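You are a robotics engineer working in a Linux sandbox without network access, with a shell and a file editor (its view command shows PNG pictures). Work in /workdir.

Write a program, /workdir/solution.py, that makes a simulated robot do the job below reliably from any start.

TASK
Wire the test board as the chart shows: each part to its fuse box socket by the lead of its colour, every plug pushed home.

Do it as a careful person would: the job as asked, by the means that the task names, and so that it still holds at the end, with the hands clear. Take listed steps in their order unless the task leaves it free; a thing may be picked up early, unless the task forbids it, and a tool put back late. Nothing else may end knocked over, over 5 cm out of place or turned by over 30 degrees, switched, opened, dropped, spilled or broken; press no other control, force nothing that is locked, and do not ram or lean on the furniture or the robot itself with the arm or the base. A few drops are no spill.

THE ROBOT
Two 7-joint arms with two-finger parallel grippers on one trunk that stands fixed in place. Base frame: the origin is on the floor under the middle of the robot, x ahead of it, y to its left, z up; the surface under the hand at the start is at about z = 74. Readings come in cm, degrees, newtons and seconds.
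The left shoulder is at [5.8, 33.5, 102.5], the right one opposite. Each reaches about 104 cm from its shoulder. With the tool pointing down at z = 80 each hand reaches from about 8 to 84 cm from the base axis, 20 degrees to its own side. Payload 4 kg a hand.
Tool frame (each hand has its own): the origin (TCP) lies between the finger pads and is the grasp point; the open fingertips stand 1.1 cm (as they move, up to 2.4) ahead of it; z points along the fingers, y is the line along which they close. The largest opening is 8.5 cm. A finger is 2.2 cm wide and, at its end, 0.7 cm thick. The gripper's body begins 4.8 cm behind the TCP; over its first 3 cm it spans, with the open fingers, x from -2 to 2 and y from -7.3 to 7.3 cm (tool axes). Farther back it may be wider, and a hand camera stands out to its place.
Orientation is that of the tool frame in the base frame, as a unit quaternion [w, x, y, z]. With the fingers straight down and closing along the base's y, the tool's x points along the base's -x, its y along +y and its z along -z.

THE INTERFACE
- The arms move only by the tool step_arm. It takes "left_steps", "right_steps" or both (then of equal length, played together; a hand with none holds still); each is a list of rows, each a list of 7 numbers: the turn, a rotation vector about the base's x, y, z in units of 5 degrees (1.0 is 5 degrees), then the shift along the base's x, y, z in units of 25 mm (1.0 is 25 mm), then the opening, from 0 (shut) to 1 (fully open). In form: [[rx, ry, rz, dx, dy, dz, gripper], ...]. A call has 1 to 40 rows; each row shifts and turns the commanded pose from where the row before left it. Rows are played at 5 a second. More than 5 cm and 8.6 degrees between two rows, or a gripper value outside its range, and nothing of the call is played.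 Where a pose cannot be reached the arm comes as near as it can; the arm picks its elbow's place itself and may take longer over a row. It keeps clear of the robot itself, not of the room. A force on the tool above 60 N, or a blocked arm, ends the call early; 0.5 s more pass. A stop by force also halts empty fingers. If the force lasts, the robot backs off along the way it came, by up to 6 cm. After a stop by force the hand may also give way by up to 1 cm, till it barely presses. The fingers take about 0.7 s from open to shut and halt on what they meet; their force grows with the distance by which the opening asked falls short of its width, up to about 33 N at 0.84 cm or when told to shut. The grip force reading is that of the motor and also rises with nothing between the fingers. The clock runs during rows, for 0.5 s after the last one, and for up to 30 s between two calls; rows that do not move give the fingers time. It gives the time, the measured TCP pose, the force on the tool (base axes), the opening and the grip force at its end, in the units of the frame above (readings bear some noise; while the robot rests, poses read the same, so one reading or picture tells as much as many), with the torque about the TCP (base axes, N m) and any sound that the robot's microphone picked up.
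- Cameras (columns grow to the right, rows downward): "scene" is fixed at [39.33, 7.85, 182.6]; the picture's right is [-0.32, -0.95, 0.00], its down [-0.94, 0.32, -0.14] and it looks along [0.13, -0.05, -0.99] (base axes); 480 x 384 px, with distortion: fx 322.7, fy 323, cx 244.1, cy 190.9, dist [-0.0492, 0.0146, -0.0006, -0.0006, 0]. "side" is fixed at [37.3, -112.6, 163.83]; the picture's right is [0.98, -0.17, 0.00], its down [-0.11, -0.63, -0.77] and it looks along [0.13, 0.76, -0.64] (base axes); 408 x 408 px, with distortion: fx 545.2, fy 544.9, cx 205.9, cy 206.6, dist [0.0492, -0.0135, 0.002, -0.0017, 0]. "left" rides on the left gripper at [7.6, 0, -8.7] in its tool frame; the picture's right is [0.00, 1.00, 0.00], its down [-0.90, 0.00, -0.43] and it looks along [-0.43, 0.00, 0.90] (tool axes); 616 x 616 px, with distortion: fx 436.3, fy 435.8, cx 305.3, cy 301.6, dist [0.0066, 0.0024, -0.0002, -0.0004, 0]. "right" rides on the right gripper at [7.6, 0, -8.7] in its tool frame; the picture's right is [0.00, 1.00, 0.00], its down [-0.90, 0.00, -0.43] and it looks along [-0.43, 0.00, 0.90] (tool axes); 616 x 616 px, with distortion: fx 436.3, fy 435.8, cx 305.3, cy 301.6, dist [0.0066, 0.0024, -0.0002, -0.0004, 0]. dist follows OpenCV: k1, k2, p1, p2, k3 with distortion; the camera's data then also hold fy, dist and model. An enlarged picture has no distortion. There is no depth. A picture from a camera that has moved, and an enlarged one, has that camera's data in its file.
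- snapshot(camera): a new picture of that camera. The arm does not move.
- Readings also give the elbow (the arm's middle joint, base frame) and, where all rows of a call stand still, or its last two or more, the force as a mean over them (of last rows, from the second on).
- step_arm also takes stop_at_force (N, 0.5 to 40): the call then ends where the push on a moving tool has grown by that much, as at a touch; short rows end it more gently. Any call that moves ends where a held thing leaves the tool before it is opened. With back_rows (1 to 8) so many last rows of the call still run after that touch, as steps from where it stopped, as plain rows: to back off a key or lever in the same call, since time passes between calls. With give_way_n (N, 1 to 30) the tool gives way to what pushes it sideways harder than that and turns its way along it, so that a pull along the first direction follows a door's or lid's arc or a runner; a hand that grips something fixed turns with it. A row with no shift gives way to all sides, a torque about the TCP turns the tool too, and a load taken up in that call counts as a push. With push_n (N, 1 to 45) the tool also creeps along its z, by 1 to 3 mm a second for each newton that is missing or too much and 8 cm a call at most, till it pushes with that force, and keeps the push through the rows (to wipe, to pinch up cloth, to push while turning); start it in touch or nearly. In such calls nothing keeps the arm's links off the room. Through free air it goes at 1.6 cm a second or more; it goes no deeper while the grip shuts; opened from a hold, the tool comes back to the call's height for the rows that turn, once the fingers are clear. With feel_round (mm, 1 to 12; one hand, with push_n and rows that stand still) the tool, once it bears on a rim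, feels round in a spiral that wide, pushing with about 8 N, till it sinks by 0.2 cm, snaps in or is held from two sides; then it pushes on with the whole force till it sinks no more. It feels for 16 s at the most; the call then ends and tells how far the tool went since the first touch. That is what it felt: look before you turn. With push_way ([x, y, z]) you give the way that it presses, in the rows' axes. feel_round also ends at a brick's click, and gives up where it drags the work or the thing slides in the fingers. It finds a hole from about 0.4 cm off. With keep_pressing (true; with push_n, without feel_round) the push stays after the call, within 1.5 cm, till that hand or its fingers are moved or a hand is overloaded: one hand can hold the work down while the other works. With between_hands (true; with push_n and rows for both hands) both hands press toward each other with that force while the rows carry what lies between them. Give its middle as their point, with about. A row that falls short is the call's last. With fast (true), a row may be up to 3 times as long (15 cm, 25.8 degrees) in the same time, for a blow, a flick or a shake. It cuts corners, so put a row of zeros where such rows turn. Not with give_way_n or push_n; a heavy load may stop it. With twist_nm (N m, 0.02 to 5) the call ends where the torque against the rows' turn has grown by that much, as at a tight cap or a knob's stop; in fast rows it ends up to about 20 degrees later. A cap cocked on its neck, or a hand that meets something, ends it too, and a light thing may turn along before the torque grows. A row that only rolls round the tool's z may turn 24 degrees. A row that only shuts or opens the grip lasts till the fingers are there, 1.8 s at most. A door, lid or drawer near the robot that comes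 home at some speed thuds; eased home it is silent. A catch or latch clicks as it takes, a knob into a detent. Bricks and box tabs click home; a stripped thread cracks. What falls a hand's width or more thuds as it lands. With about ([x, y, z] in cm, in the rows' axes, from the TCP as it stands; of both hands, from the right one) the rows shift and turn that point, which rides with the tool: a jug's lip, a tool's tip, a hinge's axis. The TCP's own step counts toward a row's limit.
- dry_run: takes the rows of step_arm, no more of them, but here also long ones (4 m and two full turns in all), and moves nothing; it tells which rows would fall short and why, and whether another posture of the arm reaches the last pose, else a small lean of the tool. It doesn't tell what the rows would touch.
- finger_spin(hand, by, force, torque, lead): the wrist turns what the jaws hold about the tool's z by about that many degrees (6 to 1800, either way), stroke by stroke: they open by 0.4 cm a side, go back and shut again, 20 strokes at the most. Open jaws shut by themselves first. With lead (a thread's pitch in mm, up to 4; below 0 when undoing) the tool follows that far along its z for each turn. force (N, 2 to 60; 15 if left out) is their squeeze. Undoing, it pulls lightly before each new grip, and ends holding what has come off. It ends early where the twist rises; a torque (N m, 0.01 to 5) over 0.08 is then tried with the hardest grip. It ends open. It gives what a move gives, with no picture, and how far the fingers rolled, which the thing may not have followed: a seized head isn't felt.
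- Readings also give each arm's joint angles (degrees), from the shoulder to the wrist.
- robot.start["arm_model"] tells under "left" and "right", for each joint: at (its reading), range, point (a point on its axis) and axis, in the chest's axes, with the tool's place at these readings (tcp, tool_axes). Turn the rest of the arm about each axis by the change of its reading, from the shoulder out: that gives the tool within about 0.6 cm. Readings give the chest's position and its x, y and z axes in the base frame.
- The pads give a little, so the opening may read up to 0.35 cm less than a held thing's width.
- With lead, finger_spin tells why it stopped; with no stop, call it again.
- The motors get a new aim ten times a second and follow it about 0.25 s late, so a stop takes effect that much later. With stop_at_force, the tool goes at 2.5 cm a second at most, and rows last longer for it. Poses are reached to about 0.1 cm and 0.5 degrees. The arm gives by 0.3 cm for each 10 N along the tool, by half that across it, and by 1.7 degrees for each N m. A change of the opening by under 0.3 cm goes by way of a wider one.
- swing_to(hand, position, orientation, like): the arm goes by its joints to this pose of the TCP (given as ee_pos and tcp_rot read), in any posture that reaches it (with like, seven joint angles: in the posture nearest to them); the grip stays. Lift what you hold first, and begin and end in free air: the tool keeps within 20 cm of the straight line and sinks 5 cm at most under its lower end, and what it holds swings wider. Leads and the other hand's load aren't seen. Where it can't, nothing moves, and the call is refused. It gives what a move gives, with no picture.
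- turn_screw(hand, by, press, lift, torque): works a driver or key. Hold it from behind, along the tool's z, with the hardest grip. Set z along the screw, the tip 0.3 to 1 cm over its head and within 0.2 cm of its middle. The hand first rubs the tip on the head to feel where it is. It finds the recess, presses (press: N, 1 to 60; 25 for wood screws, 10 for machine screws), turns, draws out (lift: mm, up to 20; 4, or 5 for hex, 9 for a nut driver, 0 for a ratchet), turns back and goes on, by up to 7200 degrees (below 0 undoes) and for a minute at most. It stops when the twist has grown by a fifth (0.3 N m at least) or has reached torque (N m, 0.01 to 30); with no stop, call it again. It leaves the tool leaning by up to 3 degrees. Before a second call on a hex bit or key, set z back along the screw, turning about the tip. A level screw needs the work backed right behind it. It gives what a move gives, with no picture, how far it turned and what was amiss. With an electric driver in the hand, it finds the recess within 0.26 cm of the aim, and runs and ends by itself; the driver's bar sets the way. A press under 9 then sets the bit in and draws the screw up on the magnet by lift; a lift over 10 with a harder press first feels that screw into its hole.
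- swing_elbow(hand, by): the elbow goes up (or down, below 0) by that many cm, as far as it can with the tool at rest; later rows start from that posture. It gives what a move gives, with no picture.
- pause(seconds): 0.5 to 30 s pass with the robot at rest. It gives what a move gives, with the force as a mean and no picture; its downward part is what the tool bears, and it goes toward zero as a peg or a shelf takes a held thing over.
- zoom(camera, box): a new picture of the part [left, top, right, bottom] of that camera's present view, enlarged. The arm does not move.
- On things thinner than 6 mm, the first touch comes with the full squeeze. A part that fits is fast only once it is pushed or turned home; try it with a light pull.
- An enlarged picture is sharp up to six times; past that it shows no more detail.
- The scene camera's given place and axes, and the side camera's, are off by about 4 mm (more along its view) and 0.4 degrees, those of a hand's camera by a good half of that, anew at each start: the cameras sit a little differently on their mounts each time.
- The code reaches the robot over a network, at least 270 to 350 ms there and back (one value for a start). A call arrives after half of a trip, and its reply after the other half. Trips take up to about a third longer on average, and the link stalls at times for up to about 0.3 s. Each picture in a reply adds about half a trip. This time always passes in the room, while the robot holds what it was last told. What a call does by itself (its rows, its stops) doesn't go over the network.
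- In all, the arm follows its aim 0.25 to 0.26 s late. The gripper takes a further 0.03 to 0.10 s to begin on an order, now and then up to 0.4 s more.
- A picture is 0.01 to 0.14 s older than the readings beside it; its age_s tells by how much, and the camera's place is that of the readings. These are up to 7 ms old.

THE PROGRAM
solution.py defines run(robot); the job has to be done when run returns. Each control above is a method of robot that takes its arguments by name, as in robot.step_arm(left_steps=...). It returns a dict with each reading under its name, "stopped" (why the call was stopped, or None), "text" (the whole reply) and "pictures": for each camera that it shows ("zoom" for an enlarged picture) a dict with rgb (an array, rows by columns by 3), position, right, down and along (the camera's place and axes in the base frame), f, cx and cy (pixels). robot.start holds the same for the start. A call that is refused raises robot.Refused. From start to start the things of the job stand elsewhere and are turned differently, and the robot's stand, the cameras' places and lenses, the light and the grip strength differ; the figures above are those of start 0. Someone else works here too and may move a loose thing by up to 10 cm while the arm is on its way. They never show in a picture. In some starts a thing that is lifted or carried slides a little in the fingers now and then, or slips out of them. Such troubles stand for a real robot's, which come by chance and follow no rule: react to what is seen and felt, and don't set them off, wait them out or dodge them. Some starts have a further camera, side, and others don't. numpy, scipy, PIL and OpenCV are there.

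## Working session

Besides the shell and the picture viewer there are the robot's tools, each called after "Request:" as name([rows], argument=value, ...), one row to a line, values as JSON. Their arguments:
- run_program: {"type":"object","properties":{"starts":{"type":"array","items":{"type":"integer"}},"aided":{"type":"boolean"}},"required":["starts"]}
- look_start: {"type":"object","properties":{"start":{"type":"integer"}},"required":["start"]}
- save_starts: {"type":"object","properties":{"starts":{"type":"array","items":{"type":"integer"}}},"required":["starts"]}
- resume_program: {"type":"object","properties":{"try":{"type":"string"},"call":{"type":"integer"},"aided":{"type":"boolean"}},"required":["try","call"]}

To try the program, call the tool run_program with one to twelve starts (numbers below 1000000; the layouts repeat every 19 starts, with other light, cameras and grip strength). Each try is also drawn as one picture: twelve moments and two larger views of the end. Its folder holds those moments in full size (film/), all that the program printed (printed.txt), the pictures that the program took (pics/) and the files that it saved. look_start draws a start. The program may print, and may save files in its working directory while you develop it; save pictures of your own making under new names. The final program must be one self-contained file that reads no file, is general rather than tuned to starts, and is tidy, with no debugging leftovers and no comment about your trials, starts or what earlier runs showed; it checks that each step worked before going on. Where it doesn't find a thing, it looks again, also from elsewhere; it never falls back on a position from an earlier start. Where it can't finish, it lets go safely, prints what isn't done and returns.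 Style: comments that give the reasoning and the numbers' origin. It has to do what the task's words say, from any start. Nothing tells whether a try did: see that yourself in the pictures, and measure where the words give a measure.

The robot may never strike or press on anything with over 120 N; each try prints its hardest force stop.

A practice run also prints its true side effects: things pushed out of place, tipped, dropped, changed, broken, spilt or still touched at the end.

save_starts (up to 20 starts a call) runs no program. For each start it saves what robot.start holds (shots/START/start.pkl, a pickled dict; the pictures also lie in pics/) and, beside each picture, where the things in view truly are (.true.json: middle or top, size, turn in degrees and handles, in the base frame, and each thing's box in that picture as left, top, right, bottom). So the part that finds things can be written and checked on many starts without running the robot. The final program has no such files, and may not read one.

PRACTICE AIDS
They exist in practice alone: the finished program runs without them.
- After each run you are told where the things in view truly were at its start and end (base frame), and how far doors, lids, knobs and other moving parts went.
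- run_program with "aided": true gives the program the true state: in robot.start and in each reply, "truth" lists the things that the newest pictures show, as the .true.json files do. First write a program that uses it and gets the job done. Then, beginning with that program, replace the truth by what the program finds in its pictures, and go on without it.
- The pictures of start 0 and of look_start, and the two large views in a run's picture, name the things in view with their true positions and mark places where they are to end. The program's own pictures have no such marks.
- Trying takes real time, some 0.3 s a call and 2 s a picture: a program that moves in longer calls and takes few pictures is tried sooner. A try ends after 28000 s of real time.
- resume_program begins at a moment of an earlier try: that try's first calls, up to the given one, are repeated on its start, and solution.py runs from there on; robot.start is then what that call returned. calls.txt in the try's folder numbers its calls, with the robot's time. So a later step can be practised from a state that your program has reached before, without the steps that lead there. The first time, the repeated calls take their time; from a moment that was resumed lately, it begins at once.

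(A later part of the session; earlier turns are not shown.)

```bash
cd /workdir && cat src/10_head.py src/20_view.py src/30_arm.py
```

```text
"""Wire the test board as its chart shows.

The sockets face up and the plugs lie flat, so each plug is taken slantwise
from its cable side: a quarter turn then stands it pin down with the hand
still above it and the hand camera looking at the pin.

Lengths are in cm, angles in radians unless a name or comment says degrees.
"""
import itertools

import cv2
import numpy as np
from scipy.optimize import least_squares, linear_sum_assignment, minimize
from scipy.spatial.transform import Rotation

HANDS = ("left", "right")
SIDE = {"left": 1.0, "right": -1.0}
OTHER = {"left": "right", "right": "left"}
UP = np.array([0.0, 0.0, 1.0])
TABLE_Z = 74.0      # the task's figure; the survey of the board refines it
FULL_OPEN = 8.5     # the task's largest opening
# A hand camera's place and axes (right, down, along) in the tool frame: the
# task's figures, with one more digit from the pictures' camera data.
CAMERA_AT = np.array([7.57, 0.0, -8.68])
CAMERA_AXES = np.array([[0.0, 1.0, 0.0], [-0.9024, 0.0, -0.4309], [-0.4309, 0.0, 0.9024]])

# A plug, measured in enlarged hand pictures. Its place is the middle of its body.
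BODY_LENGTH, BODY_RADIUS = 2.7, 0.65
PIN_LENGTH = 0.9
BOOT_LENGTH, BOOT_RADII = 0.9, (0.40, 0.27)
CABLE_RADIUS = 0.175
TIP_AHEAD = BODY_LENGTH / 2 + PIN_LENGTH
BOOT_BEHIND = BODY_LENGTH / 2 + BOOT_LENGTH
# There are 30.5 cm of cable from boot to boot; its two end bends use up the rest.
TETHER = 26.0

# The board, triangulated from hand pictures. Its own frame starts on the table
# under the middle fuse socket; x runs to the parts, y to the left.
FUSE_TOP, TERMINAL_TOP, PLATE_TOP = 3.6, 3.0, 0.2
SOCKETS = np.array([[0.0, 4.0 * k, FUSE_TOP] for k in (2, 1, 0, -1, -2)]
                   + [[8.6, 12.5 * k, TERMINAL_TOP] for k in (2, 1, 0, -1, -2)])
FUSES, TERMINALS = range(5), range(5, 10)
RING_RADIUS, HOLE_RADIUS = 0.38, 0.34
# Boxes are (x0, x1, y0, y1, top).
PLATE = (-4.9, 24.4, -32.3, 32.3, PLATE_TOP)
FUSE_BOX = (-3.7, 1.7, -10.4, 10.4, FUSE_TOP)
FUSE_LUGS = (-2.2, 0.6, -12.8, 12.8, 0.8)
BLOCKS = [(5.3, 9.9, y - 4.1, y + 4.1, TERMINAL_TOP) for y in SOCKETS[5:, 1]]
PARTS = (14.5, 26.0, -32.3, 32.3, 14.0)     # as tall as the headlamp throughout
CHART_ZONE = (24.5, 60.0, -45.0, 45.0, 28.0)
TABLE_AREA = (-25.0, 50.0, -65.0, 65.0)

# Hue bands in degrees, after the table has been balanced to grey; the limits
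# lie midway between the colours of the leads.
HUES = {"red": (-25, 13), "orange": (13, 38), "yellow": (38, 75),
        "green": (105, 165), "blue": (207, 245)}


class Failed(Exception):
    """A step did not work; the caller may look again and try anew."""


def unit(v):
    v = np.asarray(v, float)
    return v / np.linalg.norm(v, axis=-1, keepdims=True)


def turn(axis, angle):
    return Rotation.from_rotvec(unit(axis) * angle).as_matrix()


def heading(angle):
    return np.array([np.cos(angle), np.sin(angle), 0.0])


def angle_between(a, b):
    """The angle of the turn that takes frame a to frame b (also for stacks)."""
    return np.arccos(np.clip(((a * b).sum((-1, -2)) - 1) / 2, -1, 1))


def grid(xs, ys, z):
    x, y = np.meshgrid(xs, ys, indexing="ij")
    return np.stack([x, y, np.full_like(x, z)], -1)


# ---------------------------------------------------------------- pictures

class View:
    """A picture with its camera, corrected by that camera's calibration.

    fix holds the camera's turn and shift on its mount, then the shift of its
    given place in the base frame.
    """

    def __init__(self, picture, fix=np.zeros(9), gains=np.ones(3)):
        self.picture, self.gains = picture, gains
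        self.rgb = np.asarray(picture["rgb"])
        axes = np.array([picture[k] for k in ("right", "down", "along")], float)
        place = np.asarray(picture["position"], float) - fix[6:]
        self.place = place + fix[3:6] @ axes
        self.axes = Rotation.from_rotvec(fix[:3]).as_matrix() @ axes
        # For a hand camera this is the tool's pose, with less noise than its reading.
        frame = Rotation.from_matrix(axes.T @ CAMERA_AXES).as_matrix()
        self.tool = place - frame @ CAMERA_AT, frame
        self.focal = np.array([picture["f"], picture.get("fy", picture["f"])], float)
        # The camera data put a pixel's middle at half-integers, arrays at integers.
        self.centre = np.array([picture["cx"], picture["cy"]], float) - 0.5
        self.dist = np.asarray(picture.get("dist", np.zeros(5)), float)
        self.hidden = np.zeros(self.rgb.shape[:2], np.uint8)   # covered by the hand itself
        self._colours = None

    def project(self, points):
        local = (np.asarray(points, float) - self.place) @ self.axes.T
        depth = np.maximum(local[..., 2], 0.1)
        x, y = np.clip(local[..., 0] / depth, -3, 3), np.clip(local[..., 1] / depth, -3, 3)
        k1, k2, p1, p2, k3 = self.dist
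        r2 = x * x + y * y
        radial = 1 + r2 * (k1 + r2 * (k2 + r2 * k3))
        return np.stack([x * radial + 2 * p1 * x * y + p2 * (r2 + 2 * x * x),
                         y * radial + p1 * (r2 + 2 * y * y) + 2 * p2 * x * y],
                        -1) * self.focal + self.centre

    def rays(self, pixels):
        flat = (np.asarray(pixels, float).reshape(-1, 1, 2) - self.centre) / self.focal
        ideal = cv2.undistortPoints(flat, np.eye(3), self.dist).reshape(-1, 2)
        return unit(np.c_[ideal, np.ones(len(ideal))] @ self.axes)

    def on_level(self, pixels, z):
        rays = self.rays(pixels)
        return self.place + rays * ((z - self.place[2]) / np.minimum(rays[:, 2], -1e-3))[:, None]

    def sample(self, image, points, border=0):
        """The values of an image of this view at a 2-D array of points in space."""
        uv = self.project(points).astype(np.float32)
        return cv2.remap(image, uv[..., 0], uv[..., 1], cv2.INTER_LINEAR,
                         borderMode=cv2.BORDER_CONSTANT, borderValue=border)

    def sees(self, points):
        points = np.asarray(points, float)
        rows = points.reshape(1, -1, 3) if points.ndim < 3 else points
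        return self.sample(self.hidden, rows, 255).reshape(points.shape[:-1]) == 0

    def hide(self, solids):
        """Mark what lies behind these convex solids (arrays of corners) as unseen."""
        for corners in solids:
            if ((corners - self.place) @ self.axes[2]).min() > 1:
                outline = cv2.convexHull(self.project(corners).round().astype(np.int32))
                cv2.fillConvexPoly(self.hidden, outline, 255)
        margin = 2 * int(self.focal[0] * 0.02) + 1     # 0.25 cm at the fingers' distance
        self.hidden = cv2.dilate(self.hidden, np.ones((margin, margin), np.uint8))

    def grey(self):
        return self.rgb.astype(np.float32).mean(2)

    def colours(self):
        """For each lead colour, how surely (0 to 1) each pixel shows it."""
        if self._colours is None:
            rgb = cv2.GaussianBlur(self.rgb.astype(np.float32), (0, 0), 0.6)
            rgb *= self.gains.astype(np.float32)
            hue = (cv2.cvtColor(rgb / 255, cv2.COLOR_RGB2HSV)[..., 0] + 60) % 360 - 60
            # Adding 15 grey levels keeps the grain of black things from counting as colour.
            saturation = (rgb.max(2) - rgb.min(2)) / (rgb.max(2) + 15)
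            vivid = np.clip((saturation - 0.22) / 0.28, 0, 1) * (self.hidden == 0)
            self._colours = {name: (vivid * ((hue >= low) & (hue < high))).astype(np.float32)
                             for name, (low, high) in HUES.items()}
        return self._colours


# ---------------------------------------------------------------- the robot's shape

def euler_zyz(frames, sign):
    """The z-y-z angles of a stack of frames, with the middle angle of the given sign."""
    return np.stack([np.arctan2(sign * frames[:, 1, 2], sign * frames[:, 0, 2]),
                     sign * np.arccos(np.clip(frames[:, 2, 2], -1, 1)),
                     np.arctan2(sign * frames[:, 2, 1], -sign * frames[:, 2, 0])], 1)


class Arm:
    """The kinematics of one arm, from the model that the start gives."""

    def __init__(self, start, hand):
        model = start["arm_model"][hand]
        chest, axes = np.array(start["chest position"]), np.array(start["chest axes"])
        self.side = SIDE[hand]
        self.at, self.limits = np.radians(model["at"]), np.radians(model["range"])
        self.points = np.array(model["point"]) @ axes + chest
        self.axes = unit(np.array(model["axis"]) @ axes)
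        self.tcp = np.array(model["tcp"]) @ axes + chest
        self.tool = (np.array(model["tool_axes"]) @ axes).T
        # With all joints at zero the arm stands upright, its axes along z and y in turn.
        tcp, tool, points, spin = (v[0] for v in self.forward(np.zeros((1, 7))))
        self.signs = np.sign(spin[:, 1] + spin[:, 2])
        self.upright_tool = tool
        self.shoulder = np.r_[points[0, :2], points[1, 2]]
        self.lengths = np.diff([points[1, 2], points[3, 2], points[5, 2], tcp[2]])

    def forward(self, q):
        """For rows of joint angles: the TCP, the tool frame, the joints' points and axes."""
        frame, shift = np.tile(np.eye(3), (len(q), 1, 1)), np.zeros((len(q), 3))
        points, axes = np.empty((2, len(q), 7, 3))
        for i in range(7):
            points[:, i], axes[:, i] = frame @ self.points[i] + shift, frame @ self.axes[i]
            cross = np.cross(np.eye(3), self.axes[i])
            angle = (q[:, i] - self.at[i])[:, None, None]
            frame = frame @ (np.eye(3) + np.sin(angle) * cross + (1 - np.cos(angle)) * cross @ cross)
            shift = points[:, i] - frame @ self.points[i]
        return frame @ self.tcp + shift, frame @ self.tool, points, axes

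    def settle(self, q, place, frame=None):
        """Change rows of joint angles the least to put the TCP (and the tool frame) right."""
        for _ in range(8):
            tcp, tool, points, axes = self.forward(q)
            error, jacobian = (place - tcp) / 30, np.cross(axes, tcp[:, None] - points) / 30
            if frame is None:
                jacobian[:, 4:] *= 0.3      # leave the wrist, and so the tool's turn, nearly alone
            else:
                twist = Rotation.from_matrix(frame @ tool.transpose(0, 2, 1)).as_rotvec()
                error, jacobian = np.c_[error, twist], np.concatenate([jacobian, axes], 2)
            gram = jacobian.transpose(0, 2, 1) @ jacobian + 2e-3 * np.eye(error.shape[1])
            step = (jacobian @ np.linalg.solve(gram, error[..., None]))[..., 0]
            if frame is None:
                step[:, 4:] *= 0.3
            q = q + np.clip(step, -0.3, 0.3)
        return q

    def strain(self, q):
        """How awkward rows of joint angles are; infinite where they will not do."""
        room = np.degrees(np.minimum(q - self.limits[:, 0], self.limits[:, 1] - q))
        elbow = self.forward(q)[2][:, 3]
        outward = elbow[:, 1] * self.side
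        cost = (np.clip(1 - room / 30, 0, None) ** 2).sum(1) * 3
        # A straight wrist or an upright upper arm makes small tool moves into large joint moves.
        cost += 3 * np.clip(1 - np.abs(np.degrees(q[:, 5])) / 25, 0, None) ** 2
        cost += 3 * np.clip(1 - np.abs(np.degrees(q[:, 1])) / 15, 0, None) ** 2
        # The elbow stays up, off the other arm's side and off the room's side wall.
        cost += (np.clip(118 - elbow[:, 2], 0, None) / 15) ** 2
        cost += (np.clip(30 - outward, 0, None) / 16) ** 2 + (np.clip(outward - 58, 0, None) / 8) ** 2
        return np.where((room.min(1) < 5) | (elbow[:, 2] < 96) | (outward < -6), np.inf, cost)

    def postures(self, place, frame):
        """Usable joint angles for a tool pose, over the elbow's circle and both wrist flips."""
        upper, fore, hand = self.lengths
        reach = place - hand * frame[:, 2] - self.shoulder
        span = np.linalg.norm(reach)
        along = (upper ** 2 - fore ** 2 + span ** 2) / (2 * span)
        if span > upper + fore - 1 or abs(along) >= upper:
            return np.empty((0, 7)), np.empty(0)
        across = unit(np.cross(UP, reach))
        swivel = np.radians(np.arange(-96, 97, 8))[:, None]
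        out = np.cos(swivel) * np.cross(reach / span, across) + np.sin(swivel) * across
        elbow = along * reach / span + np.sqrt(upper ** 2 - along ** 2) * out
        first, second = elbow / upper, (reach - elbow) / fore
        hinge = self.signs[3] * unit(np.cross(first, second))
        bend = self.signs[3] * np.arccos(np.clip((first * second).sum(1), -1, 1))
        shoulder = euler_zyz(np.stack([np.cross(hinge, first), hinge, first], 2), self.signs[1])
        forearm = np.stack([np.cross(hinge, second), hinge, second], 2)
        wrist = forearm.transpose(0, 2, 1) @ frame @ self.upright_tool.T
        q = np.vstack([np.c_[shoulder, bend, euler_zyz(wrist, sign)] for sign in (1, -1)])
        q = self.settle(q * self.signs, place, frame)    # takes up the links' 1 cm side offsets
        cost = self.strain(q)
        good = np.isfinite(cost) & (np.linalg.norm(self.forward(q)[0] - place, axis=1) < 0.2)
        return q[good], cost[good]


def fingertip_ahead(opening):
    """The fingertips ride on a circle: 1.1 cm ahead of the TCP when open, 2.4 when shut."""
    return np.sqrt(7.6 ** 2 - (opening / 2) ** 2) - 5.2


def gripper_solids(opening):
    """The gripper as convex solids in the tool frame, from pictures by the other hand.

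    Returns the two fingers' solids and those of the rest.
    """
    def solid(*sections):
        return np.array([[x, y, z] for z, xs, ys in sections for x in xs for y in ys], float)

    tip, half = fingertip_ahead(opening), opening / 2
    fingers, rest = [], []
    for s in (1, -1):
        fingers.append(solid((tip, (-1.1, 1.1), (s * half, s * (half + 0.7))),
                             (tip - 3.8, (-1.1, 1.1), (s * half, s * (half + 0.7)))))
        fingers.append(solid((tip - 0.3, (-0.7, 0.7), (s * half, s * (half + 1.1))),
                             (tip - 3.8, (-0.9, 0.9), (s * half, s * (half + 1.7)))))
        rest.append(solid((tip - 3.7, (-1.4, 1.4), (s * half, s * (half + 1.9))),
                          (tip - 5.2, (-1.8, 1.8), (s * half, s * (half + 2.7)))))
        rest.append(solid((tip - 5.2, (-1.4, 1.4), (s * half, s * (half + 2.7))),
                          (-7.8, (-1.4, 1.4), (s * 0.7, s * 7.3))))
    rest.append(solid((-6.0, (-2.0, 2.0), (-3.0, 3.0)), (-11.0, (-3.3, 3.3), (-4.0, 4.0))))
    rest.append(solid((-8.4, (-5.5, -2.0), (-2.0, 2.0)), (-14.0, (-5.5, -2.0), (-2.0, 2.0))))
    camera = [[x, y, z] for x, z in ((6.4, -9.4), (9.1, -8.3), (10.3, -10.8), (7.6, -12.0))
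              for y in (-1.5, 1.5)]
    rest.append(np.array(camera))
    rest.append(solid((-14.0, (0.0, 8.0), (-4.7, 4.7)), (-18.0, (0.0, 8.0), (-4.7, 4.7))))
    return fingers, rest


def outline_points(solids):
    """The corners of solids and the points halfway between any two corners of each."""
    return np.unique(np.vstack([((s[:, None] + s[None]) / 2).reshape(-1, 3) for s in solids]), axis=0)


class Board:
    """Where the board stands, and what there is to keep clear of."""

    def __init__(self, x, y, table_z, yaw):
        self.origin, self.yaw = np.array([x, y, table_z]), yaw
        self.frame = turn(UP, yaw)
        self.sockets = self.to_base(SOCKETS)
        self.filled = {}        # socket number -> colour of the plug that stands in it

    def to_base(self, points):
        return np.asarray(points, float) @ self.frame.T + self.origin

    def to_board(self, points):
        return (np.asarray(points, float) - self.origin) @ self.frame

    def floor(self, points):
        """The height of what a loose plug would rest on at these points."""
        x, y, _ = np.moveaxis(self.to_board(points), -1, 0)
        tops = [top * ((x > x0) & (x < x1) & (y > y0) & (y < y1))
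                for x0, x1, y0, y1, top in [PLATE, FUSE_LUGS, FUSE_BOX] + BLOCKS]
        return self.origin[2] + np.max(tops, axis=0)

    def clearance(self, points, but=None, table=True):
        """The distance from points to the nearest fixed thing or standing plug."""
        boxes = [FUSE_BOX, FUSE_LUGS, PARTS, CHART_ZONE] + BLOCKS
        for k in self.filled:
            if k != but:
                x, y, z = SOCKETS[k]
                boxes.append((x - BODY_RADIUS, x + BODY_RADIUS, y - BODY_RADIUS, y + BODY_RADIUS,
                              z + BODY_LENGTH + BOOT_LENGTH + 1.0))
        x, y, z = np.moveaxis(self.to_board(points), -1, 0)
        nearest = z - PLATE_TOP if table else np.full(z.shape, np.inf)
        for x0, x1, y0, y1, top in boxes:
            gaps = np.stack([np.maximum(x0 - x, x - x1), np.maximum(y0 - y, y - y1), z - top])
            outside = np.sqrt((np.maximum(gaps, 0) ** 2).sum(0))
            nearest = np.minimum(nearest, outside + np.minimum(gaps.max(0), 0))
        return nearest


def arm_spheres(arm, q):
    """Middles of spheres, 5 cm in radius, that cover the arm from shoulder to gripper."""
    tcp, _, points, _ = arm.forward(q)
    links = ((points[:, 1], points[:, 3], np.linspace(0.2, 1, 5)),
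             (points[:, 3], points[:, 5], np.linspace(0.2, 1, 5)),
             (points[:, 5], tcp, np.linspace(0.14, 0.55, 4)))
    return np.concatenate([a[:, None] + (b - a)[:, None] * s[:, None] for a, b, s in links], 1)
```

```bash
cd /workdir && cat src/40_rig.py
```

```text
# ---------------------------------------------------------------- moving

class Rig:
    """The robot, with its readings, camera calibration and checked moves."""

    def __init__(self, robot):
        self.robot, self.state = robot, robot.start
        self.arms = {h: Arm(robot.start, h) for h in HANDS}
        self.aim = {h: self.pose(h) for h in HANDS}     # rows start from the commanded pose
        self.grip = {h: 1.0 for h in HANDS}
        self.fix, self.gains = {}, {}
        self.board = None
        self.heard = []

    def call(self, name, **arguments):
        reply = getattr(self.robot, name)(**arguments)
        self.state = {**self.state, **reply}
        if reply.get("heard"):
            self.heard.append(str(reply["heard"]))
        return reply

    def pose(self, hand):
        w, x, y, z = self.state[hand + "_tcp_rot"]
        return np.array(self.state[hand + "_ee_pos"], float), Rotation.from_quat([x, y, z, w]).as_matrix()

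    def joints(self, hand):
        return np.radians(self.state[hand + "_joint angles"])

    def opening(self, hand):
        return float(self.state[hand + "_grip_width"])

    def force(self, hand):
        """The force on the tool, as a mean over a short rest."""
        return np.array(self.call("pause", seconds=0.5)[hand + "_mean force"], float)

    # -- pictures

    def view_of(self, camera, picture):
        view = View(picture, self.fix.get(camera, np.zeros(9)), self.gains.get(camera, np.ones(3)))
        if camera in HANDS:
            place, frame = view.tool
            fingers, rest = gripper_solids(min(self.opening(camera), FULL_OPEN))
            view.hide([solid @ frame.T + place for solid in fingers + rest[:5]])
        return view

    def look(self, camera):
        return self.view_of(camera, self.call("snapshot", camera=camera)["pictures"][camera])

    def enlarge(self, camera, middle, size):
        """An enlarged square of the camera's view, kept within the picture."""
        height, width = self.robot.start["pictures"][camera]["rgb"].shape[:2]
        left, top = np.clip(np.asarray(middle) - size / 2, 0, [width - size, height - size])
        box = [int(left), int(top), int(left) + int(size), int(top) + int(size)]
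        return self.view_of(camera, self.call("zoom", camera=camera, box=box)["pictures"]["zoom"])

    def camera_pose(self, target, distance, azimuth, slant):
        """The tool pose from which the hand's camera looks at target, toward the azimuth
        and slanted from the vertical (both in degrees)."""
        azimuth, slant = np.radians([azimuth, slant])
        right = np.cross(UP, heading(azimuth))
        # Aiming 10 degrees past the target keeps it in the half that the fingers leave free.
        sight, along = (heading(azimuth) * np.sin(a) - UP * np.cos(a) for a in (slant, slant + 0.175))
        frame = np.array([right, np.cross(along, right), along]).T @ CAMERA_AXES
        return target - distance * sight - frame @ CAMERA_AT, frame

    def look_from(self, hand, target, stands):
        """A picture of target from the first (distance, azimuth, slant) that is within reach."""
        for stand in stands:
            try:
                self.go(hand, *self.camera_pose(target, *stand))
                return self.look(hand)
            except Failed:
                continue
        raise Failed(f"the {hand} hand reaches no place to look from")

    # -- short, straight moves

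    def step(self, hand, place=None, frame=None, opening=None, pace=3.0, rest=0, **options):
        """Move the aim in a straight line, pace cm a row; returns why it stopped, or None."""
        old_place, old_frame = self.aim[hand]
        place = old_place if place is None else np.asarray(place, float)
        frame = old_frame if frame is None else frame
        if opening is not None:
            self.grip[hand] = float(np.clip(opening / FULL_OPEN, 0, 1))
        twist = np.degrees(Rotation.from_matrix(frame @ old_frame.T).as_rotvec())
        count = int(np.clip(np.ceil(max(np.linalg.norm(place - old_place) / pace,
                                        np.linalg.norm(twist) / 6)), 1, 40 - rest))
        row = np.r_[twist / 5, (place - old_place) / 2.5] / count     # the rows' units
        rows = [row.tolist() + [self.grip[hand]]] * count + [[0.0] * 6 + [self.grip[hand]]] * rest
        try:
            reply = self.call("step_arm", **{hand + "_steps": rows}, **options)
        except self.robot.Refused as refusal:
            raise Failed(f"a move was refused: {refusal}") from None
        stopped = reply["stopped"] or next((str(v) for k, v in reply.items() if "out of reach" in k), None)
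        self.aim[hand] = self.pose(hand) if stopped else (place, frame)
        return stopped

    def glide(self, hand, *pose, **options):
        """A straight move that has to get there."""
        stopped = self.step(hand, *pose, **options)
        if stopped:
            raise Failed(f"a move was stopped: {stopped}")

    # -- long moves, planned in joint angles

    def room_along(self, hand, q):
        """How far the arm keeps from everything else at rows of joint angles."""
        arm, other = self.arms[hand], OTHER[hand]
        tcp, tool, _, _ = arm.forward(q)
        fingers, rest = gripper_solids(min(self.opening(hand), FULL_OPEN))
        corners = np.vstack(fingers + rest) @ tool.transpose(0, 2, 1) + tcp[:, None]
        spheres = arm_spheres(arm, q)
        if self.board is None:      # until the board is found, keep over its tallest part
            room = np.minimum(corners[..., 2].min(1), spheres[..., 2].min(1) - 5) - TABLE_Z - PARTS[4]
        else:
            room = np.minimum(self.board.clearance(corners).min(1),
                              self.board.clearance(spheres).min(1) - 7)
        theirs = arm_spheres(self.arms[other], self.joints(other)[None])[0]
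        theirs = np.vstack([theirs, self.pose(other)[0]])
        mine = np.concatenate([spheres, tcp[:, None]], 1)
        apart = np.linalg.norm(mine[:, :, None] - theirs, axis=3).min((1, 2))
        # The trunk's shelf reaches to x = 19 below the shoulders.
        trunk = np.maximum(corners[..., 0] - 21, corners[..., 2] - 104).min(1)
        return np.min([room, apart - 17, trunk], axis=0)

    def route(self, hand, goal, through=None, start=None):
        """Joint angles along a clear way to the goal, or None.

        The joints move evenly, and are then bent so that the TCP passes through
        the given points or, lacking these, over an arch just high enough.
        """
        arm = self.arms[hand]
        start = self.joints(hand) if start is None else start
        share = np.linspace(0, 1, 33)
        even = start + share[:, None] * (goal - start)
        ends = arm.forward(even[[0, -1]])[0]
        if through is None:
            line = ends[0] + share[:, None] * (ends[1] - ends[0])
            tracks = [None] + [line + UP * rise * np.sin(np.pi * share)[:, None] ** 0.6
                               for rise in (0, 7, 14, 22)]
        else:
            knots = np.vstack([ends[0], *through, ends[1]])
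            gone = np.r_[0, np.cumsum(np.linalg.norm(np.diff(knots, axis=0), axis=1) + 0.01)]
            tracks = [np.stack([np.interp(share * gone[-1], gone, v) for v in knots.T], 1)]
        # Near its ends a way need keep no more room than the ends themselves have.
        at_ends = self.room_along(hand, even[[0, -1]])
        wanted = np.minimum(3.0, np.minimum(at_ends[0] - 0.5 + 25 * share,
                                            at_ends[1] - 0.5 + 25 * (1 - share)))
        for track in tracks:
            q = even if track is None else arm.settle(even, track)
            tcp = arm.forward(q)[0]
            if track is not None and np.linalg.norm(tcp - track, axis=1).max() > 1:
                continue
            within = ((q > arm.limits[:, 0] + 0.03) & (q < arm.limits[:, 1] - 0.03))[1:].all()
            if within and np.abs(tcp[:, 1]).max() < 68 and (self.room_along(hand, q) >= wanted).all():
                return q
        return None

    def swing(self, hand, q, pose=None):
        place, frame = pose or (v[0] for v in self.arms[hand].forward(q[None])[:2])
        x, y, z, w = Rotation.from_matrix(frame).as_quat()
        try:
            reply = self.call("swing_to", hand=hand, position=place.tolist(),
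                              orientation=[w, x, y, z], like=np.degrees(q).tolist())
        except self.robot.Refused as refusal:
            raise Failed(f"a swing was refused: {refusal}") from None
        self.aim[hand] = self.pose(hand) if reply["stopped"] else (place, frame)
        if reply["stopped"]:
            raise Failed(f"a swing was stopped: {reply['stopped']}")

    def follow(self, hand, way, pose, slack=2.0):
        """Swing along a route in the fewest legs that keep the TCP within slack of it."""
        arm = self.arms[hand]
        tcp = arm.forward(way)[0]
        here = 0
        while here < len(way) - 1:
            for there in range(len(way) - 1, here, -1):
                share = np.linspace(0, 1, there - here + 1)[:, None]
                leg = arm.forward(way[here] + share * (way[there] - way[here]))[0]
                chord = tcp[here] + share * (tcp[there] - tcp[here])
                # swing_to itself allows 20 cm off the chord and 5 cm under its lower end.
                if (np.linalg.norm(leg - tcp[here:there + 1], axis=1).max() < slack
                        and np.linalg.norm(leg - chord, axis=1).max() < 16
                        and leg[:, 2].min() > chord[:, 2].min() - 3.5):
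                    break
            self.swing(hand, way[there], pose if there == len(way) - 1 else None)
            here = there

    def go(self, hand, place, frame, like=None, thrift=0.5):
        """Bring the empty hand to a pose, in an easy posture (or one like the given).

        thrift is what a radian of joint travel counts against the posture's strain.
        """
        options, cost = self.arms[hand].postures(place, frame)
        if like is None:
            cost = cost + thrift * np.linalg.norm(options - self.joints(hand), axis=1)
        else:
            cost = np.linalg.norm(options - like, axis=1)
        refusals = 0
        for goal in options[np.argsort(cost)[:12 if like is None else 2]]:
            if self.room_along(hand, goal[None])[0] < 0.5:
                continue
            way = self.route(hand, goal)
            if way is not None:
                try:
                    return self.follow(hand, way, (place, frame))
                except Failed:
                    refusals += 1
                    if refusals == 3:
                        raise
        raise Failed(f"no clear way for the {hand} hand")

    def park(self, hand):
        """Up and out to the hand's own side, clear of the other arm's work."""
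        place = np.array([34.0, 56.0 * SIDE[hand], 114.0])
        if np.linalg.norm(self.pose(hand)[0] - place) > 3:
            # Turned a little, so that the last joint is well inside its range.
            frame = turn(UP, np.radians(50) * SIDE[hand]) @ np.diag([-1.0, 1.0, -1.0])
            self.go(hand, place, frame, thrift=0.1)
```

```bash
cd /workdir && cat src/50_survey.py
```

```text
# ---------------------------------------------------------------- the board and the chart

def find_board(views):
    """The board's rough place: five pale blocks and a dark bar, each unlike all around it."""
    cell = 0.4
    xs, ys = np.arange(15, 105, cell), np.arange(-75, 75, cell)

    def contrast(image, seen, box, sign):
        depth, width = int((box[1] - box[0]) / cell), int((box[3] - box[2]) / cell)
        inside = cv2.blur(image, (width - 1, depth - 1))
        ends, sides = cv2.blur(image, (width, 2)), cv2.blur(image, (2, depth))
        around = [np.roll(ends, s * (depth // 2 + 3), 0) for s in (1, -1)]
        around += [np.roll(sides, s * (width // 2 + 3), 1) for s in (1, -1)]
        weakest = np.sort([sign * (inside - a) for a in around], axis=0)[:2].mean(0)
        return np.clip(weakest, 0, 0.25) * 4 * seen

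    def at(score, box):
        return np.roll(score, [-round((box[0] + box[1]) / 2 / cell),
                               -round((box[2] + box[3]) / 2 / cell)], (0, 1))

    best = (0.0, None)
    for yaw in np.radians([0, 3, -3, 6, -6, 9, -9, 12, -12, 15, -15]):
        points = grid(xs, ys, TABLE_Z + TERMINAL_TOP) @ turn(UP, yaw).T
        maps = [(np.log(v.sample(v.grey(), points) + 10), v.sees(points)) for v in views]
        block = np.max([contrast(*m, BLOCKS[0], 1) for m in maps], axis=0)
        bar = np.max([contrast(*m, FUSE_BOX, -1) for m in maps], axis=0)
        score = cv2.GaussianBlur(sum(at(block, b) for b in BLOCKS) + 2 * at(bar, FUSE_BOX), (0, 0), 1.5) / 7
        if score.max() > best[0]:
            x, y, _ = points[np.unravel_index(score.argmax(), score.shape)]
            best = (score.max(), Board(x, y, TABLE_Z, yaw))
    if best[0] < 0.35:
        raise Failed("the board is not in view")
    return best[1]


def find_sockets(view, board, reach):
    """Pixels of the sockets that a view shows, each within reach of where it is expected."""
    cell = 0.03
    span = np.arange(-18, 19) * cell
    radius = np.hypot(*np.meshgrid(span, span))
    ring = np.exp(-((radius - RING_RADIUS) / 0.07) ** 2).astype(np.float32)   # bright, on black
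    dot = np.clip((radius - HOLE_RADIUS) / 0.1, -0.5, 0.5).astype(np.float32)  # dark, on cream
    steps = int(reach / cell)
    patch = grid(*[np.arange(-steps - 18, steps + 19) * cell] * 2, 0.0)
    grey, scores = view.grey(), {}
    for k, socket in enumerate(board.sockets):
        if view.sees(socket + patch[::10, ::10]).all():
            scores[k] = cv2.matchTemplate(view.sample(grey, socket + patch),
                                          ring if k in FUSES else dot, cv2.TM_CCOEFF_NORMED)
    if not scores:
        return {}
    # All sockets of a view are off by about the same, which tells them from letters and glints.
    near = np.ones((21, 21), np.uint8)
    together = cv2.GaussianBlur(sum(cv2.dilate(s, near) for s in scores.values()), (0, 0), 5)
    common = np.zeros(together.shape, np.uint8)
    common[np.unravel_index(together.argmax(), together.shape)] = 1
    found = {}
    for k, score in scores.items():
        score = score * cv2.dilate(common, near, iterations=2)
        if score.max() > 0.55:
            weights = np.clip(score - 0.9 * score.max(), 0, None)
            offset = (patch[18:-18, 18:-18] * weights[..., None]).sum((0, 1)) / weights.sum()
            found[k] = view.project(board.sockets[k] + offset)
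    return found


def adjust(board, sightings, shifts):
    """Fit the board's place and both hand cameras' mounting errors to sightings of sockets.

    sightings are (hand, picture, {socket: pixel}), and shifts tell how far each
    camera's given place is off in the base frame. Returns the board, the
    cameras' corrections and the typical miss in pixels.
    """
    spread = np.tile([0.004] * 3 + [0.25] * 3, 2)   # the task's figures for a hand camera

    def fixes(v):
        return {hand: np.r_[mount, shifts[hand]] for hand, mount in zip(HANDS, v[4:].reshape(2, 6))}

    def misses(v):
        sockets = Board(*v[:4]).sockets
        return np.concatenate([(View(picture, fixes(v)[hand]).project(sockets[list(found)])
                                - list(found.values())).ravel()
                               for hand, picture, found in sightings if found])

    # A socket's middle is found to about 0.2 px.
    fit = least_squares(lambda v: np.r_[misses(v) / 0.2, v[4:] / spread],
                        np.r_[board.origin, board.yaw, np.zeros(12)], loss="soft_l1",
                        x_scale=np.r_[1, 1, 1, 0.02, spread])
    return Board(*fit.x[:4]), fixes(fit.x), np.median(np.abs(misses(fit.x)))


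def grey_gains(views, board):
    """Channel gains that make the table in front of the board grey for this camera."""
    points = board.to_base(grid(np.arange(-23, -5.0), np.arange(-55, 55.0), 0.0))
    samples = np.vstack([np.empty((0, 3))] + [v.sample(v.rgb, points)[v.sees(points)] for v in views])
    if len(samples) < 20:
        raise Failed("the table is not in view")
    colour = np.median(samples, axis=0)
    return colour.mean() / colour


def glyph(patch, dark):
    """Lettering cut to its bounds and scaled to one size, so that two can be correlated."""
    # Taking the background line by line drops edges that run right across the patch.
    ink = -patch if dark else patch
    ink = ink - np.percentile(ink, 20, axis=1, keepdims=True)
    ink = np.clip(ink / (np.percentile(ink, 99) + 1e-3), 0, 1)
    count, labels, stats, _ = cv2.connectedComponentsWithStats((ink > 0.55).astype(np.uint8), connectivity=4)
    # Letters are tall and clear of the patch's rim; edges, holes and specks are not.
    inner = [i for i in range(1, count) if min(stats[i, :2]) > 0
             and (stats[i, :2] + stats[i, 2:4] < patch.shape[::-1]).all()]
    tallest = max(stats[inner, 3], default=0)
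    if tallest < 0.2 * len(patch):
        return None
    rows, columns = np.nonzero(np.isin(labels, [i for i in inner if stats[i, 3] > 0.7 * tallest]))
    cut = ink[rows.min():rows.max() + 1, columns.min():columns.max() + 1].astype(np.float32)
    cut = cv2.GaussianBlur(cv2.resize(cut, (128 if dark else 20, 24), interpolation=cv2.INTER_AREA), (0, 0), 1.3)
    return unit((cut - cut.mean()).ravel())


def read_labels(views, board):
    """The lettering beside each socket, from every view that shows it whole."""
    labels = {k: [] for k in range(10)}
    for view in views:
        for k, (x, y, z) in enumerate(SOCKETS):
            far, near, half = (-1.2, -3.65, 1.4) if k in FUSES else (-0.6, -3.2, 4.1)
            points = board.to_base(grid(np.arange(x + far, x + near, -0.03), np.arange(y + half, y - half, -0.03), z))
            if view.sees(points).all():
                shape = glyph(view.sample(view.grey(), points), dark=k in TERMINALS)
                if shape is not None:
                    labels[k].append(shape)
    return labels


def read_chart(view, board):
    """The chart's rows as (colour, the number's lettering, the part's lettering)."""
    # Seen on an upright plane behind the board, the rows are level and read left to right.
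    left, high = np.meshgrid(np.arange(40, -40, -0.1), np.arange(36, -14, -0.1))
    plane = board.to_base(np.stack([np.full_like(left, 34.0), left, high], -1))
    grey, stripes = view.sample(view.grey(), plane), {colour: [] for colour in HUES}
    for colour, sureness in view.colours().items():
        count, labels, stats, _ = cv2.connectedComponentsWithStats(
            (view.sample(sureness, plane) > 0.5).astype(np.uint8))
        for i in range(1, count):
            length, area = stats[i, 2], stats[i, 4]
            if length > 80 and 4 < area / length < length / 7:      # over 8 cm long, and thin
                down, across = np.nonzero(labels == i)
                ends = np.percentile(across, [0.5, 99.5])
                stripes[colour].append((colour, np.c_[ends, np.polyval(np.polyfit(across, down, 1), ends)]))
    if not all(stripes.values()):
        raise Failed("the chart's five colour bars are not all in view")
    # The bars are the five stripes that lie closest together.
    bars = min(itertools.product(*stripes.values()), key=lambda five: np.std([e for _, e in five], axis=0).sum())
    bars = sorted(bars, key=lambda bar: bar[1][:, 1].mean())
    # In the chart's own coordinates a bar runs from 0 to 1 and the rows are 1 apart.
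    ideal = np.float32([[end, row] for row in range(5) for end in (0, 1)])
    warp, _ = cv2.findHomography(ideal, np.vstack([ends for _, ends in bars]).astype(np.float32))

    def patch(start, stop, top, bottom):
        uv = np.stack(np.meshgrid(np.arange(start, stop, 0.003), np.arange(top, bottom, 0.012)), -1)
        uv = cv2.perspectiveTransform(uv.astype(np.float32), warp)
        return cv2.remap(grey, uv[..., 0], uv[..., 1], cv2.INTER_LINEAR)

    rows = [(colour, glyph(patch(-0.23, -0.05, row - 0.75, row + 0.3), dark=False),
             glyph(patch(1.015, 2.0, row - 0.5, row + 0.45), dark=True)) for row, (colour, _) in enumerate(bars)]
    if any(shape is None for row in rows for shape in row[1:]):
        raise Failed("the chart's lettering is not all in view")
    return rows


def match_chart(rows, labels):
    """For each colour its fuse socket and its terminal: those lettered like its row."""
    sockets = []
    for column, group in ((1, FUSES), (2, TERMINALS)):
        likeness = np.array([[max([row[column] @ shape for shape in labels[k]], default=0.0)
                              for k in group] for row in rows])
        chosen = linear_sum_assignment(-likeness)[1]
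        if (likeness.argmax(1) != chosen).any() or likeness[range(5), chosen].min() < 0.7:
            raise Failed("the chart's lettering does not match the board's")
        sockets.append([group[i] for i in chosen])
    return {row[0]: pair for row, pair in zip(rows, zip(*sockets))}


def survey(rig):
    """Find the board, calibrate the cameras on its sockets and read the chart."""
    views = [rig.view_of(camera, picture) for camera, picture in rig.robot.start["pictures"].items()]
    for hand in HANDS:
        rig.park(hand)
    scene = rig.look("scene")
    try:
        rig.board = find_board([scene] + views)
    except Failed:
        for hand in HANDS:
            views.append(rig.look_from(hand, np.array([60.0, 12 * SIDE[hand], TABLE_Z]),
                                       [(45, 0, 25), (42, -20 * SIDE[hand], 35)]))
            rig.park(hand)
        rig.board = find_board(views)
    rig.gains["scene"] = grey_gains([scene], rig.board)

    # Turning and tilting a hand between pictures tells its camera's offset from the board's.
    sightings, shifts = [], {}
    for hand in HANDS:
        s, offsets = SIDE[hand], []
        rig.park(OTHER[hand])
        for y, stands in ((14, [(27, 35 * s, 5), (27, 25 * s, 15), (27, 10 * s, 20)]),
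                          (10, [(32, 0, 12), (30, 0, 25)]),
                          (4, [(22, 0, 50), (22, -15 * s, 50)]),
                          (6, [(24, -65 * s, 48), (24, -45 * s, 48)])):
            try:
                view = rig.look_from(hand, rig.board.to_base([4, y * s, TERMINAL_TOP]), stands)
            except Failed:
                continue
            sightings.append((hand, view))
            offsets.append(view.tool[0] - rig.pose(hand)[0])
        rig.gains[hand] = grey_gains([view for h, view in sightings if h == hand], rig.board)
        shifts[hand] = np.mean(offsets, axis=0)
    for reach in (1.5, 0.4):
        found = []
        for hand, view in sightings:
            corrected = View(view.picture, rig.fix.get(hand, np.zeros(9)))
            corrected.hidden = view.hidden
            found.append((hand, corrected, find_sockets(corrected, rig.board, reach)))
        if min(sum(len(f) for h, _, f in found if h == hand) for hand in HANDS) < 10:
            raise Failed("too few sockets were seen")
        rig.board, rig.fix, miss = adjust(rig.board, [(h, v.picture, f) for h, v, f in found], shifts)
    print(f"board at {rig.board.origin.round(2)}, turned {np.degrees(rig.board.yaw):.1f} degrees; "
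          f"sockets fit to {miss:.2f} px")
    if miss > 1.5:
        raise Failed("the sockets do not fit the board")
    labels = read_labels([view for _, view, _ in found], rig.board)

    for hand, distance, azimuth, slant in (("right", 50, 8, 50), ("right", 54, 15, 45),
                                           ("left", 50, -8, 50), ("left", 56, -15, 45)):
        try:
            rig.park(OTHER[hand])
            view = rig.look_from(hand, rig.board.to_base([32, 0, 11]),
                                 [(distance, azimuth, slant), (distance, 2 * azimuth, slant + 6)])
            return match_chart(read_chart(view, rig.board), labels)
        except Failed as trouble:
            print(f"looking at the chart again: {trouble}")
    raise Failed("the chart could not be read")
```

```bash
cd /workdir && cat src/60_leads.py src/70_grips.py
```

```text
# ---------------------------------------------------------------- leads and plugs

class Plug:
    """Where a plug is: the middle of its body and the direction of its pin."""

    def __init__(self, place, axis):
        self.place, self.axis = np.asarray(place, float), unit(axis)
        self.tip = self.place + TIP_AHEAD * self.axis
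        self.tail = self.place - BOOT_BEHIND * self.axis

    def carried(self, place, frame):
        """From the frame of a tool with this pose to the base frame."""
        return Plug(frame @ self.place + place, frame @ self.axis)

    def held(self, place, frame):
        """From the base frame to that of a tool with this pose."""
        return Plug((self.place - place) @ frame, self.axis @ frame)

    def turned_solid(self, *profile):
        """The corners of a round solid about the axis, given as (place along it, radius)."""
        across = unit(np.cross(self.axis, np.eye(3)[np.abs(self.axis).argmin()]))
        angles = np.linspace(0, 2 * np.pi, 24, endpoint=False)[:, None]
        ring = np.cos(angles) * across + np.sin(angles) * np.cross(self.axis, across)
        return np.vstack([self.place + along * self.axis + radius * ring for along, radius in profile])

    def solids(self):
        """The coloured parts: the body, with edges rounded by 0.12 cm, and the boot."""
        half, r = BODY_LENGTH / 2, BODY_RADIUS
        return [self.turned_solid((half, r - 0.12), (half - 0.12, r), (0.12 - half, r), (-half, r - 0.12)),
                self.turned_solid((-half, BOOT_RADII[0]), (-BOOT_BEHIND, BOOT_RADII[1]))]


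def outside(view, pixels, solids):
    """How many pixels each of these lies outside the solids' outline (below 0: inside)."""
    distances = []
    for corners in solids:
        uv = view.project(corners)
        hull = uv[cv2.convexHull(uv.astype(np.float32), returnPoints=False)[:, 0]]
        normals = unit((np.roll(hull, -1, 0) - hull) @ [[0, -1], [1, 0]])
        distances.append((pixels @ normals.T - (hull * normals).sum(1)).max(1))
    return np.min(distances, axis=0)


class Outline:
    """The pixels round a plug in one view, to compare with the outline of a pose."""

    def __init__(self, view, colour, plug, margin=0.6):
        self.view = view
        self.scale = view.focal[0] / ((plug.place - view.place) @ view.axes[2])     # pixels per cm
        uv = view.project(np.vstack(plug.solids()))
        low = np.maximum(uv.min(0) - margin * self.scale, 0).astype(int)
        high = np.minimum(uv.max(0) + margin * self.scale, view.rgb.shape[1::-1]).astype(int)
        stride = max(1, int(self.scale / 16))
        pixels = np.mgrid[low[0]:max(low[0], high[0]):stride,
                          low[1]:max(low[1], high[1]):stride].reshape(2, -1).T
        at = pixels[:, 1], pixels[:, 0]
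        others = sum(sureness for name, sureness in view.colours().items() if name != colour)
        cable = plug.turned_solid((0.1 - BOOT_BEHIND, 0.3), (-BOOT_BEHIND - 1.5, 1.0))
        # What the hand, another lead or the plug's own cable covers says nothing either way.
        telling = ((outside(view, pixels, plug.solids()) < margin * self.scale) & (view.hidden[at] == 0)
                   & (others[at] < 0.3) & (outside(view, pixels, [cable]) > 0))
        self.pixels, self.seen = pixels[telling], view.colours()[colour][at][telling]
        self.area = (stride / self.scale) ** 2      # cm^2 for each pixel

    def misses(self, plug, swell):
        """swell is how many cm blur and glare make the coloured patch larger all round."""
        gap = outside(self.view, self.pixels, plug.solids()) / self.scale - swell
        model = 0.5 - 0.5 * np.tanh(gap / max(0.05, 0.9 / self.scale))
        return (model - self.seen) * np.sqrt(self.area)

    def agreement(self, plug):
        """The coloured area inside the outline less that round it, as a share of a whole plug's."""
        gap = outside(self.view, self.pixels, plug.solids()) / self.scale
        return (self.seen[gap < 0].sum() - 0.5 * self.seen[gap > 0.15].sum()) * self.area / 4.0


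def fit_plug(views, colour, guess, floor):
    """The pose whose outline fits a loose plug best in these views, and its worst agreement."""
    def pose(v):
        return Plug(v[:3], heading(v[3]) * np.cos(v[4]) + UP * np.sin(v[4]))

    def misses(v):
        # Unless the pictures say otherwise, the plug lies level on what is under it.
        lying = [(v[2] - floor - BODY_RADIUS) / 0.15, v[4] / 0.08, *(v[5:] / 0.05)]
        return np.concatenate([lying] + [outline.misses(pose(v), swell) / 0.05
                                         for outline, swell in zip(outlines, v[5:])])

    v = np.r_[guess.place, np.arctan2(guess.axis[1], guess.axis[0]), np.arcsin(guess.axis[2]), [0.0] * len(views)]
    for margin in (0.8, 0.4):
        outlines = [Outline(view, colour, pose(v), margin) for view in views]
        v = least_squares(misses, v, x_scale=0.1, max_nfev=8, ftol=1e-3).x
    return pose(v), min(outline.agreement(pose(v)) for outline in outlines)


class LeadMap:
    """The leads as seen from above, in the board's frame, on whatever they lie on."""

    CELL = 0.125
    XS, YS = np.arange(TABLE_AREA[0], PARTS[0], CELL), np.arange(-62, 62, CELL)

    def __init__(self, views, board, height=CABLE_RADIUS):
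        self.height = height
        self.points = board.to_base(grid(self.XS, self.YS, 0.0))
        self.points[..., 2] = board.floor(self.points) + height
        self.masks = {}
        for colour in HUES:
            mask = np.max([view.sample(view.colours()[colour], self.points) for view in views], axis=0) > 0.45
            # Specks arise where two leads meet and their colours mix.
            _, labels, stats, _ = cv2.connectedComponentsWithStats(mask.astype(np.uint8))
            self.masks[colour] = mask & (stats[:, 4] * self.CELL ** 2 > 0.4)[labels]

    def thick_spots(self, colour):
        """Rough poses of the patches of a colour that are too thick to be cable."""
        # Closing fills the glint that runs along a plug.
        mask = cv2.morphologyEx(self.masks[colour].astype(np.uint8), cv2.MORPH_CLOSE, np.ones((3, 3), np.uint8))
        depth = cv2.distanceTransform(mask, cv2.DIST_L2, 5) * self.CELL
        count, labels = cv2.connectedComponents((depth > 0.7 * BODY_RADIUS).astype(np.uint8))
        for i in range(1, count):
            core = self.points[labels == i]
            if 0.25 < len(core) * self.CELL ** 2 < 5:
                yield core.mean(0), np.linalg.eigh(np.cov(core.T))[1][:, 2]

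    def lying_on(self, colour):
        """The other leads that hide a stretch of this one, and so lie on top of it."""
        count, labels = cv2.connectedComponents(self.masks[colour].astype(np.uint8))
        pieces = [cv2.dilate((labels == i).astype(np.uint8), np.ones((5, 5), np.uint8)) > 0
                  for i in range(1, count)]
        return {other for other, mask in self.masks.items()
                if other != colour and sum((piece & mask).any() for piece in pieces) > 1}

    def in_the_way(self, place, frame, opening, colour, spare):
        """The area of leads that the fingers would meet at this pose or in shutting.

        The lead to be gripped does not count within spare cm of the fingers' middle.
        """
        area = 0.0
        for name, mask in self.masks.items():
            thick = cv2.morphologyEx(mask.astype(np.uint8), cv2.MORPH_OPEN, np.ones((7, 7), np.uint8))[mask] > 0
            tops = self.points[mask] + np.outer(np.where(thick, 2 * BODY_RADIUS, 2 * CABLE_RADIUS) - self.height, UP)
            x, y, z = ((tops - place) @ frame).T
            hit = (np.abs(x) < 1.2) & (z < fingertip_ahead(0)) & (np.abs(y) < opening / 2 + 1.1)
            area += (hit & ((name != colour) | (np.abs(y) > spare))).sum() * self.CELL ** 2
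        return area


def spot_plugs(view, colour, board):
    """The loose plugs of a colour that a view shows whole."""
    standing = [Plug(board.sockets[k] + UP * BODY_LENGTH / 2, -UP).solids()
                for k, filled in board.filled.items() if filled == colour]
    found = []
    for place, along in LeadMap([view], board, BODY_RADIUS).thick_spots(colour):
        if any(outside(view, view.project(place[None]), solids)[0] < 0 for solids in standing):
            continue
        floor = place[2] - BODY_RADIUS
        # The boot, which is coloured, tells the plug's tail from its bare pin.
        plug, agreement = max((fit_plug([view], colour, Plug(place, s * along * [1, 1, 0]), floor) for s in (1, -1)),
                              key=lambda fit: fit[1])
        if agreement > 0.6 and view.sees(np.array([plug.tip, plug.tail])).all():
            found.append((agreement, plug))
    return [plug for _, plug in sorted(found, key=lambda pair: -pair[0])]


def fit_held(view, colour, held):
    """Where an enlarged hand picture shows the plug that was last known as held (tool frame).

    The camera looks along the plane of the pads, so it shows well how far the
    plug has slid along itself, and only roughly how far toward or from it.
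    """
    def pose(v):
        return Plug(held.place + v[0] * held.axis + v[1] * np.cross([0, 1, 0], held.axis) + [0, v[2], 0],
                    turn([0, 1, 0], v[3]) @ held.axis).carried(*view.tool)

    def misses(v):
        return np.r_[v / [1.0, 0.1, 0.1, 0.05, 0.05], outline.misses(pose(v), v[4]) / 0.05]

    # The pads mirror the plug, so only the lane between them counts.
    lane = np.array([[x, y, z] for x, z in ((6, 9), (-7, -3)) for y in (-0.5, 0.5)])
    view.hidden[:] = 255
    cv2.fillConvexPoly(view.hidden, cv2.convexHull(
        view.project(lane @ view.tool[1].T + view.tool[0]).round().astype(np.int32)), 0)
    outline = Outline(view, colour, pose(np.zeros(5)), margin=1.5)
    v = min((np.r_[slide, 0, 0, 0, 0] for slide in np.arange(-1.5, 1.6, 0.15)), key=lambda v: (misses(v) ** 2).sum())
    outline = Outline(view, colour, pose(v), margin=0.4)
    v = least_squares(misses, v, x_scale=0.1, max_nfev=10, ftol=1e-4).x
    return v, outline.agreement(pose(v))


# ---------------------------------------------------------------- grips

# The fingers lean this far from the vertical on a lying plug. Any more and the
# gripper's back meets the table; any less and the camera meets the board once
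# the plug is stood up.
LEAN = np.radians(55)
AJAR = 2.6          # the opening round a plug: 0.65 cm to spare on each side
PAD_WIDTH = 2.2


def slant_grip(plug, floor):
    """The tool pose that takes a plug slantwise from its cable side."""
    over = unit(UP - plug.axis * plug.axis[2])
    x, z = plug.axis * np.cos(LEAN) + over * np.sin(LEAN), plug.axis * np.sin(LEAN) - over * np.cos(LEAN)
    # The fingertips' one corner all but touches the table, and their other
    # stays 0.3 cm behind the body's face, and so off the socket's top.
    corner = (plug.place + plug.axis * (BODY_LENGTH / 2 - 0.3 - PAD_WIDTH * np.cos(LEAN))
              - over * (BODY_RADIUS - 0.1))
    corner[2] = max(corner[2], floor + 0.1)
    return corner + x * PAD_WIDTH / 2 - z * fingertip_ahead(2 * BODY_RADIUS), np.c_[x, np.cross(z, x), z]


def pin_down(held, tip, azimuth):
    """The tool pose that stands a held plug's tip at a point, the fingers toward the azimuth."""
    side = np.array([0.0, 1.0, 0.0])
    in_tool = np.c_[held.axis, side, np.cross(held.axis, side)]
    across = np.cross(UP, heading(azimuth))
    frame = np.c_[-UP, across, np.cross(-UP, across)] @ in_tool.T
    return tip - frame @ held.tip, frame


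HAND_POINTS = [outline_points(solids) for solids in gripper_solids(AJAR)]


def hand_room(board, place, frame, but=None):
    """How far the gripper, ajar at this pose, is from fixed things and standing plugs.

    The fingers may come 0.6 cm closer than the rest, and down to the table.
    """
    fingers, rest = (points @ frame.T + place for points in HAND_POINTS)
    return min(board.clearance(fingers, but, table=False).min() + 0.6, board.clearance(rest, but).min())


def entries(rig, hand, held, socket, height):
    """Ways to stand a held plug over a socket: rows of (azimuth, cost, joint angles)."""
    arm, board, rows = rig.arms[hand], rig.board, [np.empty((0, 9))]
    for azimuth in board.yaw + np.radians(np.arange(-90, 91, 15)):
        place, frame = pin_down(held, board.sockets[socket] - UP * PIN_LENGTH, azimuth)
        room = hand_room(board, place, frame, socket)
        if room < 0.7:
            continue
        q, cost = arm.postures(place + UP * height, frame)
        if len(q):
            cost = cost + arm.strain(arm.settle(q, place, frame)) + 4 * max(0.0, 0.9 - room)
            # Standing plugs carry arches of cable, which the hand had better leave alone too.
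            body = HAND_POINTS[1] @ frame.T + place
            for k in board.filled:
                if k != socket:
                    cost += 0.3 * max(0.0, 5 - np.linalg.norm(body - board.sockets[k] - UP * 6, axis=1).min())
            rows.append(np.c_[np.full(len(q), azimuth), cost, q][np.isfinite(cost)])
    return np.vstack(rows)


def travel(start, goals):
    """What it costs to go between postures; the wrist's joints count most, as they wave the plug."""
    return np.linalg.norm((goals - start) * [0.4, 0.4, 0.4, 0.4, 0.6, 0.6, 0.5], axis=-1) ** 1.5
```

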